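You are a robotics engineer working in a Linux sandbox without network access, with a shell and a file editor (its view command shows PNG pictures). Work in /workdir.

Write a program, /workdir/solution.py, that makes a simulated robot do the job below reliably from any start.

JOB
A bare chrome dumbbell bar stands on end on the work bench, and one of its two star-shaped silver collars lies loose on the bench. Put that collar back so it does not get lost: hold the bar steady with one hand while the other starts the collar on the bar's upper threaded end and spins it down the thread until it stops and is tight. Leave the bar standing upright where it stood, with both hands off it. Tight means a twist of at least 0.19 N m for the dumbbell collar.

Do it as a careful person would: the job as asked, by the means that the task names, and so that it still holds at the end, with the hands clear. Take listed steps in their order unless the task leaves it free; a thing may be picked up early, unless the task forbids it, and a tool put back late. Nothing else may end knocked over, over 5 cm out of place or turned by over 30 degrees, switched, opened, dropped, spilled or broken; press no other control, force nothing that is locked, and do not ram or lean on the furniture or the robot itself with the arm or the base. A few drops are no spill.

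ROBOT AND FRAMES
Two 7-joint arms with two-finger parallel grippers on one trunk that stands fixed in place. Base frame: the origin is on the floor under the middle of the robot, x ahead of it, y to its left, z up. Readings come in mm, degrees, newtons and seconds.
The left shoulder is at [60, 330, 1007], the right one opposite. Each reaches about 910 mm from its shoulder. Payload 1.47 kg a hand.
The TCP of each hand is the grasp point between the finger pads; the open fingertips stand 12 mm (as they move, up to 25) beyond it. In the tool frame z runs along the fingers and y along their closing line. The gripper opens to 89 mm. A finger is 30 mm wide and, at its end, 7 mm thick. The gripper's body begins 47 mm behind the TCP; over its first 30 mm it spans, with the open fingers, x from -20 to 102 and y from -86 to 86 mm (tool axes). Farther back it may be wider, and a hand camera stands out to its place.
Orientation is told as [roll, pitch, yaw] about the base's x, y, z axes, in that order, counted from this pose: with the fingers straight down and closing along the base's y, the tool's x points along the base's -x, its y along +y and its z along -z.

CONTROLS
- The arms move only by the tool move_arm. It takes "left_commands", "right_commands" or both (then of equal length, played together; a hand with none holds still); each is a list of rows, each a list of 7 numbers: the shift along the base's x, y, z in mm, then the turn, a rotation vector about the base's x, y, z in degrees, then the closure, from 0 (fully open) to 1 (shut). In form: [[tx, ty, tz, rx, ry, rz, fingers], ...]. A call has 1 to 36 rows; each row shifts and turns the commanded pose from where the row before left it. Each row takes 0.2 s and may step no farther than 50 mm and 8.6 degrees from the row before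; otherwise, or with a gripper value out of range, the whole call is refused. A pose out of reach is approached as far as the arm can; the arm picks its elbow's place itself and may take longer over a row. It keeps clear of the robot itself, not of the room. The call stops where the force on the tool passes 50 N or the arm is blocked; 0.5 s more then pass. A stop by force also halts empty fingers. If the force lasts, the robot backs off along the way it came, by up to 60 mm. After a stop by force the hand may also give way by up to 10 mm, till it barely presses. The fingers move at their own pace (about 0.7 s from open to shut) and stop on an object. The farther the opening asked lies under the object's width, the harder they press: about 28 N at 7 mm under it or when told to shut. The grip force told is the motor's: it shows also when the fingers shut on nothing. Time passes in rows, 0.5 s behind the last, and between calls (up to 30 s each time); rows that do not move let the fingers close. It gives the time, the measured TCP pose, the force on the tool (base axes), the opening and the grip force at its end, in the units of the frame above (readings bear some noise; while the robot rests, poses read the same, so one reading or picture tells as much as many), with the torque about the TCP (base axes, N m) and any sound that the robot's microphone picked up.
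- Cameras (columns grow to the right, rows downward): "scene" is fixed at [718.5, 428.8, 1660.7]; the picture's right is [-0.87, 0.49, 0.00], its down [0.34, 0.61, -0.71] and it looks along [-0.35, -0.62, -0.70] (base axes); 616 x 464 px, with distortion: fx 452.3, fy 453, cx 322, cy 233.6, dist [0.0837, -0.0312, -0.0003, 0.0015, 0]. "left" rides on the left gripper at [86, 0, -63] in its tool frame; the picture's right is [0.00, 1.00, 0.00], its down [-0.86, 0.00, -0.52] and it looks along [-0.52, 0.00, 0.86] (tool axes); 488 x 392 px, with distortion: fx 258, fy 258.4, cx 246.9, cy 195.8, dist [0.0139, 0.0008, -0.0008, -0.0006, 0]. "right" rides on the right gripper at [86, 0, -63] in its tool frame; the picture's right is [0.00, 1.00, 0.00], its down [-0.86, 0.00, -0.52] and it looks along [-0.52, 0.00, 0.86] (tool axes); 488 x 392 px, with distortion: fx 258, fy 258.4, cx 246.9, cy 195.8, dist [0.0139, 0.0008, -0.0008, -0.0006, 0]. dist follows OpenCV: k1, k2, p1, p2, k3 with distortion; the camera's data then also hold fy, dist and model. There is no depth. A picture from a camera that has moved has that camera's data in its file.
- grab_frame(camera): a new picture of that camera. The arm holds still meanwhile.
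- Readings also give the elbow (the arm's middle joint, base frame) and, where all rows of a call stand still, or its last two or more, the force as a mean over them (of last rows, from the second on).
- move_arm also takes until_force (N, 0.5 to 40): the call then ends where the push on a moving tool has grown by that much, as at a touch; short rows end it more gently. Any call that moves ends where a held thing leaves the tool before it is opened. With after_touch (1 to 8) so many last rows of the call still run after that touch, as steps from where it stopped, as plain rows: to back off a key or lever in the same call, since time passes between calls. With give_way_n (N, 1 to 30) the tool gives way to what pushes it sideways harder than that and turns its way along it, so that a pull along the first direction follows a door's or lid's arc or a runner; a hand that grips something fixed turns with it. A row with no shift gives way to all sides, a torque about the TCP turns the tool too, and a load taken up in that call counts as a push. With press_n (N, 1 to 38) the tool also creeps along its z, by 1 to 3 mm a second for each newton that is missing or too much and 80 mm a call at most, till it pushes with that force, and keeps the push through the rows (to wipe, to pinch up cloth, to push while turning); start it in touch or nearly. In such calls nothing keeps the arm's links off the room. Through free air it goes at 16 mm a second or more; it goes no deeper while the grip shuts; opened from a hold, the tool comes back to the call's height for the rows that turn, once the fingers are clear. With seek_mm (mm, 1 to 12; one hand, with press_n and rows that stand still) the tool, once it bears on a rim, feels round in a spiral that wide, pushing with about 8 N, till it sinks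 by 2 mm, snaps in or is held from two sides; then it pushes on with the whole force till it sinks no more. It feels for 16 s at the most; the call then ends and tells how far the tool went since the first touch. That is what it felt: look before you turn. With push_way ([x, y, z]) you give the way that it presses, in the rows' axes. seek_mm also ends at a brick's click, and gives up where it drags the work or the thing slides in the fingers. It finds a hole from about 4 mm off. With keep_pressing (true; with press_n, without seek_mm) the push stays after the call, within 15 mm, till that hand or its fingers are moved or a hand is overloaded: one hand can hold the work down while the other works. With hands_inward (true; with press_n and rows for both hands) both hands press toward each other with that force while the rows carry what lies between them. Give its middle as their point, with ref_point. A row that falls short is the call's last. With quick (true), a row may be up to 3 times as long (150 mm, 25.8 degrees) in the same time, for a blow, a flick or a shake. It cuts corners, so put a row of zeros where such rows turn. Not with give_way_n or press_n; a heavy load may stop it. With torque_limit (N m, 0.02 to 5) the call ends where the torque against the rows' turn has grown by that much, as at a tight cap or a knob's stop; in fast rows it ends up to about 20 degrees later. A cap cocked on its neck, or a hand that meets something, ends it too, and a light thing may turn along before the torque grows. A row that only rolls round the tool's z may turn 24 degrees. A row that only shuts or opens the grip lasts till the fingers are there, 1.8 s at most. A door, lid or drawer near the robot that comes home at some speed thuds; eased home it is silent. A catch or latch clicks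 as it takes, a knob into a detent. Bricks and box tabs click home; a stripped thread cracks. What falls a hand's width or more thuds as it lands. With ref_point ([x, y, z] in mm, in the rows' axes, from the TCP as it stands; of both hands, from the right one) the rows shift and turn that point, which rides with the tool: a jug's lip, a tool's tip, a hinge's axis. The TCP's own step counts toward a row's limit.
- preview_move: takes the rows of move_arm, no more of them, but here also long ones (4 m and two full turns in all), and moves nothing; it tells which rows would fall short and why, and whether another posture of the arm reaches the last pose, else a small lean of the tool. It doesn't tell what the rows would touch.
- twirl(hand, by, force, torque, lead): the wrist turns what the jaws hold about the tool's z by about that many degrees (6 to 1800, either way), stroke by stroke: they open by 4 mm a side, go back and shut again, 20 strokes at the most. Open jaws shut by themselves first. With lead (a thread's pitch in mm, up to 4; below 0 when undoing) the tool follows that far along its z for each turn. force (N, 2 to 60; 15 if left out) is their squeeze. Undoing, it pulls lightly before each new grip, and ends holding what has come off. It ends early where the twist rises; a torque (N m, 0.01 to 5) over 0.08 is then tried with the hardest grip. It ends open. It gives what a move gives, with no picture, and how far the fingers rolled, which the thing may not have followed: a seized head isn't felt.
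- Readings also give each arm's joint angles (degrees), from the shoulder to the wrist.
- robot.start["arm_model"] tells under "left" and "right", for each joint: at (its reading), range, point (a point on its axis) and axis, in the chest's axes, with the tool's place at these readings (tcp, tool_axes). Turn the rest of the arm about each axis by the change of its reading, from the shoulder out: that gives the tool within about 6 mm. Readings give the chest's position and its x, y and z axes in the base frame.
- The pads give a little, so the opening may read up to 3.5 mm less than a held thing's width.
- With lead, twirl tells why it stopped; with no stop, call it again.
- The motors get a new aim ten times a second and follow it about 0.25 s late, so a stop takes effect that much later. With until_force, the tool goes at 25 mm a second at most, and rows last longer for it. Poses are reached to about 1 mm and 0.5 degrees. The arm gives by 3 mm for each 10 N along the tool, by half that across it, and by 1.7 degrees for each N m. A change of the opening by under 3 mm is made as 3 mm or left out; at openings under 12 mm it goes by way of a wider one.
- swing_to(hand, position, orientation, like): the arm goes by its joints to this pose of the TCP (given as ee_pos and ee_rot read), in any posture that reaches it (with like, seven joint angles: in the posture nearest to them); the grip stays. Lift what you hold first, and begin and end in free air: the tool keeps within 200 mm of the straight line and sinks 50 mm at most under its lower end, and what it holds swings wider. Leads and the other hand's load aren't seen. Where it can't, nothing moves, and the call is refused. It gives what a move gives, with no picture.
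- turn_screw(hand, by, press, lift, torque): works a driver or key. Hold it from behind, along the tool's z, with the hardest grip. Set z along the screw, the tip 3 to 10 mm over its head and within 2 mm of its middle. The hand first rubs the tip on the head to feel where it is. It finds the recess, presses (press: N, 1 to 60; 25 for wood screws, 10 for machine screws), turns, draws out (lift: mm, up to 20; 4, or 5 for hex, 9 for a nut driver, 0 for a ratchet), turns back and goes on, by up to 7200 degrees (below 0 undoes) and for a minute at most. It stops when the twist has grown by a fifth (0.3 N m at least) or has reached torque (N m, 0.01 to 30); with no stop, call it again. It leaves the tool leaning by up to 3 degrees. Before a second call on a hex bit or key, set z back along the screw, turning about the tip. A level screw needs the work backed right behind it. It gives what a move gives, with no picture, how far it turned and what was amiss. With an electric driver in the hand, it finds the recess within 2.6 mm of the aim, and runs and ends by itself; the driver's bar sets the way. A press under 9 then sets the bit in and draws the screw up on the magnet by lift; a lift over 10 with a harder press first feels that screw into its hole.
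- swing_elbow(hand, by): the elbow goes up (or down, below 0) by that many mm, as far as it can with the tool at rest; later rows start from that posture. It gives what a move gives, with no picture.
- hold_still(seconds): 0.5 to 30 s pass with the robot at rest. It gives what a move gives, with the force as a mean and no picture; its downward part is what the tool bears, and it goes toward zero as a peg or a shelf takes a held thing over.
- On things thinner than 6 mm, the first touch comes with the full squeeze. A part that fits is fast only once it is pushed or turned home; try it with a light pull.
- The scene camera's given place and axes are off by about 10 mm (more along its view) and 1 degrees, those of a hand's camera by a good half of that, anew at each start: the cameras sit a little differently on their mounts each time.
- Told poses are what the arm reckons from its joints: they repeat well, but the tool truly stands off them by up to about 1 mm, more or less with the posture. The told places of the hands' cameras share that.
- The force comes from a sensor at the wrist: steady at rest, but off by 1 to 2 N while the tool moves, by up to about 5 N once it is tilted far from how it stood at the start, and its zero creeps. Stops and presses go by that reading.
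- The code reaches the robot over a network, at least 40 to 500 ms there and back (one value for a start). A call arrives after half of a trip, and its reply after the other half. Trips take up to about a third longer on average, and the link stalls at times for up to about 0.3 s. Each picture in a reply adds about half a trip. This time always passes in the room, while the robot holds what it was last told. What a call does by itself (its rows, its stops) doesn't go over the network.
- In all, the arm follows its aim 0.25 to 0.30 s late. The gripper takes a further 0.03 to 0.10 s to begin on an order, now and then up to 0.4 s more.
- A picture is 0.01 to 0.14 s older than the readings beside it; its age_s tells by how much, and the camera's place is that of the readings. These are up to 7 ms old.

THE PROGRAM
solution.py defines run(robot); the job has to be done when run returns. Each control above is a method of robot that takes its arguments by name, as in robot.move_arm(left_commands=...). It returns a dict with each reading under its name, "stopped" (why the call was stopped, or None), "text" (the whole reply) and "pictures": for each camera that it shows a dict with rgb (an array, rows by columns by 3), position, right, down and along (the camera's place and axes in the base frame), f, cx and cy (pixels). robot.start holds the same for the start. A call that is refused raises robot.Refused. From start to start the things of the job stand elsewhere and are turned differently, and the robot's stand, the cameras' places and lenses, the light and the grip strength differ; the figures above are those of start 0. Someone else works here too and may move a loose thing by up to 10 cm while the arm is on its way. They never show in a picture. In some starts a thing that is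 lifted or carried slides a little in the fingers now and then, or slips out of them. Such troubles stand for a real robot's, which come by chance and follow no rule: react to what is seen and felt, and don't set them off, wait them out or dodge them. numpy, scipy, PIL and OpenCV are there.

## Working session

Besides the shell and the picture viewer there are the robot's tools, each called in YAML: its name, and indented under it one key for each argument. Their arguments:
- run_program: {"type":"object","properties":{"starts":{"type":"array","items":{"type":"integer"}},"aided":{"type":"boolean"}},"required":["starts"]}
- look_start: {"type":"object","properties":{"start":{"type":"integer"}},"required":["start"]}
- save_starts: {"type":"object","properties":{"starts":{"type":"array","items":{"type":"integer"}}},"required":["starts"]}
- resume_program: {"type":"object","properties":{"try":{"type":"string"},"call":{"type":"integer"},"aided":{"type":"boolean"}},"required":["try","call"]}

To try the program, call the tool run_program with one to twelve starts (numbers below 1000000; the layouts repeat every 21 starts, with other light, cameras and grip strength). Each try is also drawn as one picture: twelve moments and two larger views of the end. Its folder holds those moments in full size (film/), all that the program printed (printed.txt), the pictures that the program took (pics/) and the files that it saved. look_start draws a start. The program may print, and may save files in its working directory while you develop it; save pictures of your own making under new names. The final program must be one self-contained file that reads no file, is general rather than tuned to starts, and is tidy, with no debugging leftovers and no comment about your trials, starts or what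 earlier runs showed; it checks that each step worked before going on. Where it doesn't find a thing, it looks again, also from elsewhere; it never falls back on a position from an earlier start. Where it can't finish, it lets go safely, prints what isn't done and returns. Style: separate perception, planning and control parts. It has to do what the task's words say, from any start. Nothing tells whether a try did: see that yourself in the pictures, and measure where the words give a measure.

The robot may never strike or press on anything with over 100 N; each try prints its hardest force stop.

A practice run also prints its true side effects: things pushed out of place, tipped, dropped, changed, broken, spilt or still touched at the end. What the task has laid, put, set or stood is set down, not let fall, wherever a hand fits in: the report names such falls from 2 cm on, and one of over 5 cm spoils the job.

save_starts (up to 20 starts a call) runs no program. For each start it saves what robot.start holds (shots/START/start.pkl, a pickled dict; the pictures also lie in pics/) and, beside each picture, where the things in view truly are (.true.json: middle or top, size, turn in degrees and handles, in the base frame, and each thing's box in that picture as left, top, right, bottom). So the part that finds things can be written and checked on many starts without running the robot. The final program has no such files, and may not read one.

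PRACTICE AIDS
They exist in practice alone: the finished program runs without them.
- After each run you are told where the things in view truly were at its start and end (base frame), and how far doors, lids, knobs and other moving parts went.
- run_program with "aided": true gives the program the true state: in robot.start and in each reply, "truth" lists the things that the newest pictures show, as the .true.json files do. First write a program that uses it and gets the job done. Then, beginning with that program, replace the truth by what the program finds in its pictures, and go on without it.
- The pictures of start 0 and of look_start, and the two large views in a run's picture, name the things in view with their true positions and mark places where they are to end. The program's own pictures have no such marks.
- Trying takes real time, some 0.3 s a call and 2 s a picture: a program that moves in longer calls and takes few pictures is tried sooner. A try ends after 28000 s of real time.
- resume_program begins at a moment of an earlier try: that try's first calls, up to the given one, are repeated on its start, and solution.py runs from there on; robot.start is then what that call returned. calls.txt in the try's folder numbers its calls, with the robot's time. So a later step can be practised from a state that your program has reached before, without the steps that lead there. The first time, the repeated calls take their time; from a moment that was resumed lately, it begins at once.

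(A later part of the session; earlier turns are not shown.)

```bash
cd /workdir/dev; wc -l sol.py; sed -n 1,420p sol.py
```

```text
1105 sol.py
"""Screws the loose collar back onto the dumbbell bar that stands on the bench.

The right hand takes the bar and slides it, standing, to a spot that the left hand reaches from
above. The left hand starts the collar on the thread, spins it down and tightens it. Then the
right hand slides the bar back. Units are mm, degrees, N and N m, in the base frame.
"""
import cv2
import numpy as np
from numpy.linalg import norm
from scipy.optimize import least_squares
from scipy.spatial.transform import Rotation

# The bench and the parts. All heights below are counted from the bench top.
BENCH_Z = 760.0
BENCH_AREA = (400, 1020, -480, 560)
BAR_LENGTH = 360.0
BAR_WIDTH = 25.0
FLANGES = ((102.5, 112.5), (247.5, 257.5))
COLLAR_WIDTH = 60.0
COLLAR_HEIGHT = 18.0
THREAD_PITCH = 6.5
TIGHT = 0.19

# The robot.
SHOULDERS = {"left": np.array([60.0, 330.0]), "right": np.array([60.0, -330.0])}
WORK_RADIUS = 570.0     # from the left shoulder, where its hand still reaches over the bar's tip
UPRIGHT_RADIUS = 700.0  # likewise, where an upright hand still reaches the bench
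LEANING_RADIUS = 830.0  # likewise, for a hand that leans outward
HOLD_RADIUS = 845.0     # from the right shoulder, where its hand still reaches the bar
FINGERS_DOWN = np.diag([-1.0, 1.0, -1.0])
CAMERA_IN_TOOL = np.array([86.0, 0.0, -63.0])
MAX_GAP = 89.0
FINGER_WIDTH = 30.0
FINGERTIP = 20.5        # beyond the TCP, when shut on the collar
PALM = 47.0             # behind the TCP
STIFFNESS = 3.3         # N/mm, upward

UP = np.array([0.0, 0.0, 1.0])


class Trouble(Exception):
    """A step failed and trying again did not help."""


# ------------------------------------------------------------------------------------ geometry

def unit(v):
    return np.asarray(v, float) / norm(v)


def above(xy, height):
    return np.array([xy[0], xy[1], BENCH_Z + height])


def heading(angle):
    return np.stack([np.cos(np.radians(angle)), np.sin(np.radians(angle))], -1)


def bearing(v):
    return np.degrees(np.arctan2(v[..., 1], v[..., 0]))


def level(v):
    return np.array([v[0], v[1], 0.0])


def turn(axis, angle):
    return Rotation.from_rotvec(np.asarray(axis) * angle, degrees=True).as_matrix()


def tool_axes(x, z):
    return np.column_stack([x, np.cross(z, x), z])


def difference(pose, goal):
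    """The shift and the turn that lead from one pose to another."""
    return np.r_[goal[0] - pose[0], Rotation.from_matrix(goal[1] @ pose[1].T).as_rotvec(degrees=True)]


def off_segment(point, start, end):
    """The distance of points from segments."""
    way = end - start
    share = np.clip(((point - start) * way).sum(-1) / ((way * way).sum(-1) + 1e-9), 0, 1)
    return norm(start + share[..., None] * way - point, axis=-1)


def grid(area, cell):
    x0, x1, y0, y1 = area
    return np.dstack(np.meshgrid(np.arange(x0, x1, cell), np.arange(y0, y1, cell), indexing="ij")).astype(float)


def around(xy, reach):
    return xy[0] - reach, xy[0] + reach, xy[1] - reach, xy[1] + reach


# ---------------------------------------------------------------------------------- perception

def sample(image, pixels):
    return cv2.remap(image, pixels.astype(np.float32), None, cv2.INTER_LINEAR)


class View:
    """A picture of a hand camera. Its pose follows the camera's latest calibration."""

    def __init__(self, picture, camera):
        self.picture, self.camera, self.fields = picture, camera, {}
        rgb = picture["rgb"].astype(np.float32) + 10
        self.light = np.log(rgb.mean(axis=2))
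        self.warmth = np.log(rgb[..., 0] / rgb[..., 2])
        self.told = Rotation.from_matrix(np.column_stack([picture[k] for k in ("right", "down", "along")])).as_matrix()
        self.lens = np.array([[picture["f"], 0, picture["cx"]], [0, picture["fy"], picture["cy"]], [0, 0, 1]])

    def pose(self, mount=None):
        mount = self.camera.mount if mount is None else mount
        return self.picture["position"] + self.told @ mount[:3], self.told @ turn(mount[3:], 1)

    def project(self, points):
        origin, axes = self.pose()
        local = (points - origin) @ axes
        x, y = np.moveaxis(np.clip(local[..., :2] / np.maximum(local[..., 2:], 1.0), -2, 2), -1, 0)
        k1, k2, p1, p2, k3 = self.picture["dist"]
        r2 = x * x + y * y
        gain = 1 + r2 * (k1 + r2 * (k2 + r2 * k3))
        u = x * gain + 2 * p1 * x * y + p2 * (r2 + 2 * x * x)
        v = y * gain + p1 * (r2 + 2 * y * y) + 2 * p2 * x * y
        return np.stack([u, v, np.ones_like(u)], -1) @ self.lens[:2].T

    def rays(self, pixels):
        flat = cv2.undistortPoints(pixels[:, None], self.lens, np.array(self.picture["dist"]))[:, 0]
        rays = np.c_[flat, np.ones(len(flat))]
        return rays / norm(rays, axis=1, keepdims=True)

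    def clear(self, pixels):
        """Which pixels lie in the picture and clear of the open fingers."""
        rows, columns = self.light.shape
        u, v = pixels[..., 0], pixels[..., 1]
        inside = (u > 1) & (u < columns - 2) & (v > 1) & (v < rows - 2)
        return inside & ((v < self.picture["cy"] + 36) | (np.abs(u - self.picture["cx"]) < 60))

    def flat(self, cells, height):
        """The colour warmth of a level plane as seen from straight above, masked where unseen."""
        pixels = self.project(np.dstack([cells, np.full(cells.shape[:2], BENCH_Z + height)]))
        return np.ma.array(sample(self.warmth, pixels), mask=~self.clear(pixels))

    def behind(self, bar, cells):
        """Which cells of the bench the bar may hide."""
        return off_segment(bar, self.pose()[0][:2], cells) < 20

    def edges(self, blur, power):
        """Edge directions as doubled angles, so that dark and bright outlines count alike."""
        if (blur, power) not in self.fields:
            smooth = cv2.GaussianBlur(np.dstack([self.light, self.warmth]), (0, 0), blur)
            gy, gx = np.gradient(smooth * blur, axis=(0, 1))
            xx, yy, xy = (gx * gx).sum(2), (gy * gy).sum(2), (gx * gy).sum(2)
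            strength = (xx + yy + 0.03 ** 2)[..., None] ** power
            self.fields[blur, power] = (np.dstack([yy - xx, -2 * xy]) / strength).astype(np.float32)
        return self.fields[blur, power]


class Camera:
    """A hand camera that learns how it sits on its mount from features seen in several views."""

    MOUNT_SPREAD = np.array([6, 6, 6, 0.6, 0.6, 0.6])
    MOST_VIEWS = 7

    def __init__(self):
        self.mount, self.learnt, self.pairs = np.zeros(6), [], []

    def learn(self, view):
        if len(self.learnt) >= self.MOST_VIEWS:
            return
        grey = cv2.cvtColor(view.picture["rgb"], cv2.COLOR_RGB2GRAY)
        pixels = np.dstack(np.meshgrid(np.arange(grey.shape[1]), np.arange(grey.shape[0])))
        sift = cv2.SIFT_create(contrastThreshold=0.012, enable_precise_upscale=True)
        keys, marks = sift.detectAndCompute(grey, view.clear(pixels).astype(np.uint8))
        if len(keys) < 20:
            return
        rays = view.rays(np.array([key.pt for key in keys]))
        for other, other_rays, other_marks in self.learnt:
            nearest = cv2.BFMatcher().knnMatch(marks, other_marks, k=2)
            good = [a for a, b in nearest if a.distance < 0.78 * b.distance]
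            if len(good) > 10 and norm(view.pose()[0] - other.pose()[0]) > 60:
                self.pairs.append((view, rays[[m.queryIdx for m in good]],
                                   other, other_rays[[m.trainIdx for m in good]]))
        self.learnt.append((view, rays, marks))
        for scale in (4, 1, 0.4):
            self.mount = least_squares(self.misses, self.mount, loss="cauchy", f_scale=scale).x

    def misses(self, mount):
        """By how many pixels the rays of matched features fail to meet."""
        misses = [0.3 * mount / self.MOUNT_SPREAD]
        for one, one_rays, two, two_rays in self.pairs:
            (o1, a1), (o2, a2) = one.pose(mount), two.pose(mount)
            d1, d2 = one_rays @ a1.T, two_rays @ a2.T
            n1, n2 = np.cross(o2 - o1, d1), np.cross(o2 - o1, d2)
            misses.append(one.picture["f"] * (n1 * d2).sum(1) / np.sqrt((n1 * n1 + n2 * n2).sum(1)))
        return np.concatenate(misses)


# Outlines of upright round parts: rows of (height, radius, angle from the camera, is a flank).

def rim(height, radius, span=180, count=24):
    angles = np.linspace(-span, span, count, endpoint=False) + span / count
    return [(height, radius, angle, 0) for angle in np.radians(angles)]


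def flanks(low, high):
    return [(height, BAR_WIDTH / 2 - 0.2, side, 1) for height in np.arange(low, high, 8.0) for side in (-1, 1)]


TIP_OUTLINE = np.array(rim(BAR_LENGTH, 10.3, count=48))
HUB_OUTLINE = np.array(rim(COLLAR_HEIGHT, 12.5, count=40) + rim(COLLAR_HEIGHT, 18))
BAR_OUTLINE = np.array(flanks(4, 50) + flanks(120, 235) + flanks(268, 358)
                       + rim(BAR_LENGTH, 10.3, count=12) + rim(0, 11, 80, 6)
                       + [row for low, high in FLANGES for row in rim(high, 21, 140, 14) + rim(low, 21, 80, 6)])


def agreement(views, outline, spots, blur, power=1.0):
    """How well the edges in the views follow an outline that stands at each of the spots."""
    height, radius, angle, flank = outline.T
    total = seen = 0
    for view in views:
        to_eye = view.pose()[0][:2] - spots[:, None]
        graze = np.arccos(np.minimum(radius / (norm(to_eye, axis=-1) + 1e-6), 1))
        out = heading(bearing(to_eye) + np.degrees(angle * np.where(flank, graze, 1)))
        zero = np.zeros(out.shape[:2])
        points = np.dstack([spots[:, None] + radius[:, None] * out, zero + BENCH_Z + height])
        along = np.dstack([-out[..., 1] * (1 - flank), out[..., 0] * (1 - flank), zero + flank])
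        pixels = view.project(points)
        du, dv = np.moveaxis(view.project(points + along) - pixels, -1, 0)
        field = sample(view.edges(blur, power), pixels)
        match = (field[..., 0] * (du * du - dv * dv) + field[..., 1] * 2 * du * dv) / (du * du + dv * dv + 1e-9)
        clear = view.clear(pixels)
        total, seen = total + (match * clear).sum(1), seen + clear.sum(1)
    return total / np.maximum(seen, 0.6 * len(outline) * len(views))


def fit_outline(views, outline, area, cell, least):
    """The spot in the area where the outline fits best, or None if it agrees less than `least`."""
    spots = grid(area, cell).reshape(-1, 2)
    scores = [agreement(views, outline, part, 1.2) for part in np.array_split(spots, len(spots) // 3000 + 1)]
    spot = spots[np.argmax(np.concatenate(scores))]
    for step, blur, power in ((1.0, 1.0, 0.8), (0.3, 0.8, 0.7), (0.1, 0.8, 0.7)):
        spots = spot + step * grid((-3, 4, -3, 4), 1).reshape(-1, 2)
        spot = spots[np.argmax(agreement(views, outline, spots, blur, power))]
    score = agreement(views, outline, spot[None], 1.0)[0]
    DEBUG("fit", len(outline), spot, round(score, 2))
    return spot if score >= least else None


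def find_bar(views, area):
    return fit_outline(views, BAR_OUTLINE, area, 4.0, least=0.3)


def find_tip(view, near):
    return fit_outline([view], TIP_OUTLINE, around(near, 14), 0.7, least=0.35)


def find_hub(view, near):
    return fit_outline([view], HUB_OUTLINE, around(near, 9), 1.0, least=0.5)


PATCH_CELL = 2.0


def grey_patches(views, cells, height, bar):
    """For each cell: how well a grey patch there stands out from the warm-coloured bench, and how starlike it is."""
    mosaic = np.ma.median(np.ma.stack([view.flat(cells, height) for view in views]), axis=0)
    offsets = grid((-44, 45, -44, 45), PATCH_CELL)
    r, a = norm(offsets, axis=-1), np.radians(bearing(offsets))
    body, lobes, ring = (r > 13) & (r < 21), (r > 22) & (r < 29), (r > 35) & (r < 43)

    def mean(mask, weight=1.0, power=1):
        return cv2.filter2D(mosaic.filled(0) ** power, -1, (mask * weight / mask.sum()).astype(np.float32))

    sectors = np.sort([mean(ring & (np.cos(a - k * np.pi / 4) > 0.9)) for k in range(8)], axis=0)
    stands_out = np.clip(sectors[3] - mean(body), 0, 0.5) / (0.25 + sectors[6] - sectors[3])
    spread = np.sqrt(np.maximum(mean(lobes, power=2) - mean(lobes) ** 2, 0))
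    six_pointed = np.hypot(mean(lobes, np.cos(6 * a)), mean(lobes, np.sin(6 * a))) / (0.1 + spread)
    in_view = cv2.erode(np.uint8(~np.ma.getmaskarray(mosaic)), np.uint8(r < 40), borderValue=0)
    off_the_bar = ~np.all([view.behind(bar, cells) for view in views], axis=0)
    return stands_out * in_view * off_the_bar, six_pointed


def best_cell(cells, score, least):
    best = np.unravel_index(np.argmax(score), score.shape)
    DEBUG("star", cells[best], round(float(score[best]), 3), round(float(score[norm(cells - cells[best], axis=-1) > 50].max()), 3))
    return cells[best] if score[best] > least else None


def find_star(views, area, bar):
    """Where the collar lies flat on the bench, either way up, or None."""
    cells = grid(area, PATCH_CELL)
    stands_out, six_pointed = grey_patches(views, cells, 11, bar)
    return best_cell(cells, stands_out * six_pointed, least=0.3)


def find_stray(views, area, bar, bench):
    """Where something grey, like the collar on its rim, has turned up on what was bare bench, or None.

    Only the left arm's side of the bar counts, as the right arm covers the other.
    """
    cells = grid(area, PATCH_CELL)
    stands_out, _ = grey_patches(views, cells, 40, bar)
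    ours = (cells[..., 1] > bar[1] - 20) & (norm(cells - bar, axis=-1) > 45)
    ours &= norm(cells - SHOULDERS["left"], axis=-1) < LEANING_RADIUS
    return best_cell(cells, stands_out * ours * np.minimum(bench.room(cells) / 45, 1), least=0.7)


class Bench:
    """A map of the bare bench top, told by its colour, with the bar and the collar left out."""

    CELL = 4.0

    def __init__(self, views, bar, collar):
        self.cells = grid(BENCH_AREA, self.CELL)
        to_collar = norm(self.cells - collar, axis=-1)
        near = (to_collar > 45) & (to_collar < 120)
        bare = (to_collar < 45) | (norm(self.cells - bar, axis=-1) < 45)
        for view in views:
            flat = view.flat(self.cells, 0)
            if flat[near].count():
                bare |= (np.abs(flat - np.ma.median(flat[near])) < 0.36).filled(False) & ~view.behind(bar, self.cells)
        bare = np.pad(cv2.medianBlur(np.uint8(bare), 3), 1)
        self.distance = cv2.distanceTransform(bare, cv2.DIST_L2, 5)[1:-1, 1:-1] * self.CELL

    def room(self, spots):
        """How far spots are from the bench's edge and from the things that lie on it."""
        index = np.clip(np.rint((spots - self.cells[0, 0]) / self.CELL), 0, np.array(self.distance.shape) - 1)
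        return self.distance[index[..., 0].astype(int), index[..., 1].astype(int)]


# ------------------------------------------------------------------------------------ planning

CRUISE_HEIGHT = 420.0   # where the fingers pass over the bar

# For each hand: a point to look at, and places of the camera with its roll.
SURVEY = {"left": ((720, 0, 800), [((480, 400, 1420), 0), ((440, 260, 1300), -55), ((500, 120, 1420), 45)]),
          "right": ((720, -100, 850), [((460, -430, 1420), 0), ((440, -260, 1300), 55), ((500, -120, 1420), -45)])}
SURVEY_SHIFTS = [(0, 0, 0), (70, 0, 30), (30, 70, 0), (30, -70, 0)]


def outward(hand, point):
    return unit(level(point[:2] - SHOULDERS[hand]))


def view_pose(hand, eye, target, roll):
    """The tool pose that puts the camera at `eye`, with the target above the fingers in its picture."""
    sight = unit(target - eye)
    hint = UP + outward(hand, eye)
    top = turn(sight, roll) @ unit(hint - sight * (hint @ sight))
    axes = turn(np.cross(sight, top), 24) @ tool_axes(top, sight)
    return eye - axes @ CAMERA_IN_TOOL, axes


def hold_yaw(bar):
    """The way the right hand points at the bar: near bars from the side, which keeps the wrist well out."""
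    reach = bar - SHOULDERS["right"]
    return bearing(reach) + np.interp(norm(reach, axis=-1), [480, 600, 780, 860], [68, 49, 32, 17])


def side_pose(bar, height, back=0.0, pitch=0.0):
    """The right hand, camera up, pointing at the bar from `back` mm away."""
    ahead = level(heading(hold_yaw(bar)))
    return above(bar, height) - back * ahead, turn(np.cross(UP, ahead), pitch) @ tool_axes(UP, ahead)


def top_pose(xy, height, yaw, lean=0.0):
    """The left hand pointing down. At yaw 0 its camera is on the far side; it leans outward."""
    out = outward("left", xy)
    return above(xy, height), turn(np.cross(out, UP), lean) @ turn(UP, yaw) @ tool_axes(out, -UP)


def cruise_spot(xy, aside=0.0):
    """The spot toward xy (turned by `aside` about the shoulder) over which the left hand can cruise."""
    return SHOULDERS["left"] + (WORK_RADIUS - 10) * heading(bearing(xy - SHOULDERS["left"]) + aside)


def reach_lean(xy):
    return np.interp(norm(xy - SHOULDERS["left"]), [UPRIGHT_RADIUS, LEANING_RADIUS], [0, 33])


def elbow_room(bar, collar):
    """What the left arm, reaching down to the collar, has to spare from the bar and the hand on it."""
    back = -heading(hold_yaw(bar))
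    return np.min([off_segment(bar + behind * back, SHOULDERS["left"], collar) - needed
                   for behind, needed in ((0, 145), (90, 185), (200, 160), (330, 160))], axis=0)


def choose_spots(bench, bar, collar):
    """Where the bar is to stand for the work and where the collar is to lie ready, well on the bench."""
    works = SHOULDERS["left"] + WORK_RADIUS * heading(np.arange(-50.0, 10.0))
    readies = np.concatenate([SHOULDERS["left"] + r * heading(np.arange(-35.0, 25.0)) for r in (600, 630, 660)])
    if abs(norm(bar - SHOULDERS["left"]) - WORK_RADIUS + 20) < 28:
        works = np.vstack([works, bar])
    if 570 < norm(collar - SHOULDERS["left"]) < 675:
        readies = np.vstack([readies, collar])
    works = works[(bench.room(works) > 30) & (norm(works - SHOULDERS["right"], axis=1) < HOLD_RADIUS)][:, None]
    readies = readies[bench.room(readies) > 40][None]

    def merit(spots, now):
        way = norm(spots - now, axis=-1)
        return np.minimum(bench.room(spots), 100) - 0.1 * way - 10 * (way > 0)

    spare = elbow_room(works, readies) - np.where(norm(readies - collar, axis=-1) > 0, 15, 0)
    if not (spare > 0).any():
        raise Trouble("there is no room on the bench to work")
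    i, j = np.unravel_index(np.argmax(np.where(spare > 0, merit(works, bar) + merit(readies, collar), -np.inf)), spare.shape)
    return works[i, 0], readies[0, j]


def choose_parking(bench, bar, *collar_spots):
    """The nearest spot where the bar is out of the left arm's way to all the collar spots."""
    spots = bench.cells[::2, ::2].reshape(-1, 2)
    reach = norm(spots - SHOULDERS["right"], axis=1)
    fit = (bench.room(spots) > 50) & (reach > 480) & (reach < HOLD_RADIUS)
    for collar in collar_spots:
        fit &= elbow_room(spots, collar) > 20
    if not fit.any():
        raise Trouble("there is no room to move the bar aside")
```

```bash
cd /workdir/dev; sed -n 420,780p sol.py
```

```text
        raise Trouble("there is no room to move the bar aside")
    return spots[fit][np.argmin(norm(spots[fit] - bar, axis=1))]


def choose_route(bench, start, goal, collar=None):
    """The corners of a short way over the bare bench, straight or with one bend."""
    vias = np.vstack([goal, bench.cells[::4, ::4].reshape(-1, 2)])
    reach = norm(vias - SHOULDERS["right"], axis=1)
    usable = (reach > 480) & (reach < HOLD_RADIUS)
    usable[0] = True
    vias = vias[usable]
    share = np.linspace(0, 1, 50)[:, None, None]
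    path = np.concatenate([start + share * (vias - start), vias + share * (goal - vias)])
    room = bench.room(path)
    if collar is not None:
        room = np.minimum(room, norm(path - collar, axis=-1) - COLLAR_WIDTH / 2)
    length = norm(vias - start, axis=1) + norm(goal - vias, axis=1)
    wanted = min(40, room[0, 0], room[-1, 0]) - 5
    best = np.argmin(length + 30 * np.maximum(wanted - room.min(axis=0), 0) + (np.arange(len(vias)) > 0))
    return [vias[best], goal] if best else [goal]


class Kinematics:
    """An arm's joints, from the model that the robot tells at the start."""

    def __init__(self, model, chest):
        self.zero = np.array(model["at"], float)
        self.limits = np.array(model["range"], float)
        self.points = np.array(model["point"]) + chest
        self.axes = np.array([unit(axis) for axis in model["axis"]])
        self.tcp = np.array(model["tcp"]) + chest
        self.tool = np.array(model["tool_axes"]).T

    def forward(self, joints):
        """The tool's pose, and a point on each joint's axis with that axis."""
        steps = Rotation.from_rotvec(self.axes * (joints - self.zero)[:, None], degrees=True).as_matrix()
        rot, shift, points, axes = np.eye(3), np.zeros(3), [], []
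        for point, axis, step in zip(self.points, self.axes, steps):
            points.append(rot @ point + shift)
            axes.append(rot @ axis)
            shift = shift + rot @ (point - step @ point)
            rot = rot @ step
        return (rot @ self.tcp + shift, rot @ self.tool), np.array(points), np.array(axes)

    def solve(self, goal, like):
        """Joint angles near `like` that reach the pose."""
        joints, lever = np.array(like, float), 200.0
        for _ in range(80):
            pose, points, axes = self.forward(joints)
            error = difference(pose, goal) * np.repeat([1, np.radians(lever)], 3)
            if norm(error) < 0.2:
                return joints
            jacobian = np.vstack([np.cross(axes, pose[0] - points).T, lever * axes.T])
            step = jacobian.T @ np.linalg.solve(jacobian @ jacobian.T + 100 * np.eye(6), error * min(1, 80 / norm(error)))
            joints = np.clip(joints + np.degrees(step), self.limits[:, 0] + 4, self.limits[:, 1] - 4)
        raise Trouble("a pose is out of reach")

    def sweep(self, joints, goal, like):
        """Tool steps that lead to the pose the way an even turn of all joints would."""
        target = self.solve(goal, like)
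        shares = np.linspace(0, 1, int(np.abs(target - joints).sum() / 4) + 2)
        poses = [self.forward(joints + share * (target - joints))[0] for share in shares]
        steps, last = [], poses[0]
        for before, pose in zip(poses, poses[1:]):
            step = difference(last, pose)
            if norm(step[:3]) > 35 or norm(step[3:]) > 8:
                steps.append(difference(last, before))
                last = before
        return steps + [difference(last, poses[-1])]


# ------------------------------------------------------------------------------------- control

class Rig:
    """The robot, with its latest readings."""

    def __init__(self, robot):
        self.robot, self.readings = robot, robot.start

    def call(self, control, **arguments):
        self.readings = getattr(self.robot, control)(**arguments)
        return self.readings


class Arm:
    """Moves, grip and senses of one arm. Moves tell whether they ran to their end."""

    def __init__(self, rig, hand):
        self.rig, self.hand, self.closure, self.camera = rig, hand, 0.0, Camera()
        start = rig.robot.start
        self.kinematics = Kinematics(start["arm_model"][hand], np.array(start["chest position"]))

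    def read(self, key):
        return np.array(self.rig.readings[f"{self.hand}_{key}"], float)

    @property
    def pose(self):
        return self.read("ee_pos"), Rotation.from_euler("xyz", self.read("ee_rot"), degrees=True).as_matrix() @ FINGERS_DOWN

    @property
    def xy(self):
        return self.read("ee_pos")[:2]

    @property
    def height(self):
        return self.read("ee_pos")[2] - BENCH_Z

    @property
    def gap(self):
        return float(self.read("finger_gap"))

    def holds(self, width=None):
        """Whether the shut fingers hold something, or something of the given width."""
        return self.closure == 1 and (self.gap > 8 if width is None else abs(self.gap + 1 - width) < 4)

    def force(self):
        self.rig.call("hold_still", seconds=0.5)
        return self.read("mean force")

    def torque(self):
        """The lasting torque about the vertical."""
        return np.mean([self.rig.call("hold_still", seconds=0.5)[f"{self.hand}_ft_torque"][2] for _ in range(4)])

    def look(self, calibrate=False):
        view = View(self.rig.robot.grab_frame(camera=self.hand)["pictures"][self.hand], self.camera)
        if calibrate:
            self.camera.learn(view)
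        return view

    def play(self, steps, **options):
        rows = [[*map(float, step), self.closure] for step in steps]
        return all(not self.rig.call("move_arm", **{f"{self.hand}_commands": rows[i:i + 36]}, **options)["stopped"]
                   for i in range(0, len(rows), 36))

    def grip(self, gap):
        self.closure = 1 - gap / MAX_GAP
        self.play([np.zeros(6)])

    def step(self, move, pace=30.0, **options):
        """A straight shift and turn, at up to `pace` mm a row."""
        count = int(np.ceil(max(norm(move[:3]) / pace, norm(move[3:]) / 8, 1)))
        return self.play([np.divide(move, count)] * count, **options)

    def lift(self, by, pace=30.0, **options):
        return self.step([0, 0, by, 0, 0, 0], pace, **options)

    def go(self, position, axes=None, pace=30.0, **options):
        goal = position, self.pose[1] if axes is None else axes
        if not self.step(difference(self.pose, goal), pace, **options):
            return False
        miss = difference(self.pose, goal)
        if norm(miss[:3]) > 10 or norm(miss[3:]) > 5:
            raise Trouble(f"the {self.hand} hand fell short of a pose")
        return True

    def place(self, position, axes=None, pace=30.0):
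        """Goes to a pose and takes out what is left of the miss."""
        for _ in range(3):
            if not self.go(position, axes, pace) or norm(self.pose[0] - position) < 0.8:
                break

    def unfold(self, goal, like):
        """A long move through free air into a posture like the given one, facing the goal."""
        facing = bearing(goal[0][:2] - SHOULDERS[self.hand]) * (1 if self.hand == "right" else -1)
        self.play(self.kinematics.sweep(self.read("joint angles"), goal, np.add(like, np.eye(7)[0] * facing)))
        self.go(*goal)

    def survey(self, shift):
        """Pictures of the whole bench from three places."""
        target, eyes = SURVEY[self.hand]
        poses = [view_pose(self.hand, np.add(eye, shift), np.add(target, shift), roll) for eye, roll in eyes]
        self.unfold(poses[0], like=(0, -20, 0, 90, 10, 70, 0))
        views = [self.look(calibrate=True)]
        for pose in poses[1:]:
            self.go(*pose)
            views.append(self.look(calibrate=True))
        if self.hand == "left":
            self.go(*poses[0])
        return views


class Holder:
    """The right hand. It holds the bar steady and slides it.

    The bar is heavier than the hand's payload, so it is never lifted: the fingers take most of
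    its weight under the upper flange, and its foot stays on the bench.
    """

    STEADY_HEIGHT = 155.0
    HOOK_HEIGHT = FLANGES[1][0] - FINGER_WIDTH / 2
    APPROACH = ((260, 180, 10), (215, 80, 0))     # height, distance and pitch of each look
    LOOSE = BAR_WIDTH + 6
    LOAD = 12.0
    MOST_DRAG = 5.0

    def __init__(self, rig):
        self.arm = Arm(rig, "right")
        self.at_bar, self.unloaded, self.creep = False, None, 0.0

    @property
    def bar(self):
        return self.arm.xy

    def face(self, bar):
        self.arm.unfold(side_pose(bar, 470, 180, 10), like=(-15, 5, -15, 105, 80, 85, -105))

    def take(self, bar):
        """Closes in on the bar, looking again on the way. Tells whether it holds the bar."""
        for _ in range(4):
            for height, back, pitch in self.APPROACH:
                self.arm.go(*side_pose(bar, height, back, pitch))
                before, bar = bar, find_bar([self.arm.look(calibrate=back > 100)], around(bar, 130))
                if bar is None or norm(bar - before) > 15:
                    break
            else:
                self.arm.go(*side_pose(bar, height), pace=15)
                self.at_bar, self.creep = True, 0.0
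                self.arm.grip(self.LOOSE + 2)
                self.steady()
                return True
            self.back_off(180 - back)
            if bar is None:
                break
        self.arm.go(above(self.arm.xy, 470))
        return False

    def back_off(self, by):
        self.arm.go(self.arm.pose[0] - by * unit(level(self.arm.pose[1][:, 2])), pace=15)

    def shut(self):
        self.arm.grip(0)
        if not self.arm.holds(BAR_WIDTH):
            raise Trouble("the bar is not between the fingers")

    def steady(self):
        """From a loose grip, takes the bar low on its handle, out of the other hand's way."""
        self.arm.go(above(self.bar, self.STEADY_HEIGHT), pace=10)
        self.shut()

    def note_creep(self, seen):
        """Each grip lets the bar creep along the fingers. From where it was seen, the next grip makes up for that."""
        ahead = self.arm.pose[1][:2, 2]
        self.creep = ahead * ((seen - self.bar) @ ahead)

    def hook(self):
        self.arm.grip(self.LOOSE)
        self.arm.go(above(self.bar + self.creep, self.HOOK_HEIGHT - 3), pace=10)
        self.creep = 0.0
        unloaded = self.arm.force()
        if self.arm.lift(10, pace=0.7, until_force=2.5):
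            raise Trouble("the bar's flange was not felt")
        self.shut()
        self.unloaded = unloaded

    def bear(self, load):
        for _ in range(6):
            missing = load - (self.unloaded - self.arm.force())[2]
            if abs(missing) < 0.8:
                break
            self.arm.lift(0.7 * missing / STIFFNESS, pace=1)

    def unhook(self):
        """Gives the weight back to the bench and lets the bar stand free between the fingers."""
        self.bear(0)
        self.unloaded = None
        self.arm.grip(self.LOOSE - 2)
        self.arm.lift(-4, pace=2)
        self.arm.force()

    def glide(self, goal):
        """Slides the hooked bar straight to the goal in gentle stretches, keeping the load even."""
        ease = np.sin(np.linspace(0, np.pi, 10)[1:-1])
        corners = np.linspace(self.bar, goal, int(norm(goal - self.bar) / 55) + 2)
        rise = drift = 0.0
        for start, end in zip(corners, corners[1:]):
            move = np.r_[end - start, rise, 0, 0, hold_yaw(end) - hold_yaw(start)]
            ran = self.arm.play([move * share for share in ease / ease.sum()] + [np.zeros(6)] * 3)
            if not ran or not self.arm.holds(BAR_WIDTH):
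                raise Trouble("the bar did not follow the hand")
            felt = self.unloaded - self.arm.read("mean force")
            DEBUG("felt", felt)
            if norm(felt[:2]) > self.MOST_DRAG:
                self.arm.step(np.r_[10 * unit(start - end), 0, 0, 0, 0], pace=2)
                raise Trouble("the bar's foot caught on something")
            sag = (self.LOAD - felt[2]) / STIFFNESS
            drift += 0.25 * sag
            rise = 0.5 * sag + drift

    def slide(self, route):
        """Moves the bar along the route and holds it steady at its end."""
        self.hook()
        self.bear(self.LOAD)
        for goal in route:
            self.glide(goal)
        self.unhook()
        self.steady()

    def release(self):
        """Leaves the bar standing and draws back from it."""
        if not self.at_bar:
            return
        self.at_bar = False
        if self.unloaded is not None:
            self.unhook()
        self.arm.grip(self.LOOSE)
        self.arm.go(above(self.bar, self.APPROACH[-1][0]), pace=10)
        self.arm.grip(MAX_GAP)
        self.back_off(150)


class Fitter:
    """The left hand. It finds the collar, carries it and screws it on."""

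    OPEN = COLLAR_WIDTH + 14
    GRIP_HEIGHT = FINGERTIP + 1.5     # of the TCP over the collar's underside
    START_YAW = 130.0
    STROKE = 260.0
    BACK_LEAN = -8.0
    PECKS = [np.zeros(2), *(2.0 * heading(np.arange(0.0, 360.0, 60.0)))]

    def __init__(self, rig):
        self.arm = Arm(rig, "left")
        self.taken_from = None

    @property
    def yaw(self):
        angle = bearing(self.arm.pose[1][:, 0]) - bearing(self.arm.xy - SHOULDERS["left"])
        return (angle + 180) % 360 - 180

    def swivel(self, yaw):
        """Rolls the upright hand to a yaw, the way round that the wrist allows."""
        angle = yaw - self.yaw
        count = int(abs(angle) / 22) + 1
        self.arm.play([[0, 0, 0, 0, 0, angle / count]] * count)

    def cruise(self, spot, yaw=90.0):
        """Rises clear of the bar, then moves over the spot."""
        if self.arm.height < CRUISE_HEIGHT - 10:
            self.arm.go(above(self.arm.xy, max(self.arm.height, 70)))
            self.arm.go(*top_pose(cruise_spot(self.arm.xy), CRUISE_HEIGHT, self.yaw))
        if abs(yaw - self.yaw) > 120:
            self.swivel(yaw)
        self.arm.go(*top_pose(spot, CRUISE_HEIGHT, yaw))

    def seek(self, near, bar, bench):
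        """Looks for the collar from above, first near the given spot, then from elsewhere."""
        self.arm.grip(MAX_GAP)
        views = []
        for aside, yaw in ((3, 90), (-15, 90), (18, 90), (3, -90), (-15, -90), (-30, -90)):
            self.cruise(cruise_spot(near, aside), yaw)
            views.append(self.arm.look(calibrate=True))
            collar = find_star(views[-1:], BENCH_AREA, bar)
            if collar is not None:
                return collar
        collar = find_stray(views, BENCH_AREA, bar, bench)
        if collar is None:
            raise Trouble("the collar is nowhere to be seen on the bench")
        return collar

    def close_in(self, collar, bar, bench, yaw):
        """Looks at the collar from close by. Gives its place (None if it is gone) and whether its hub is up."""
```

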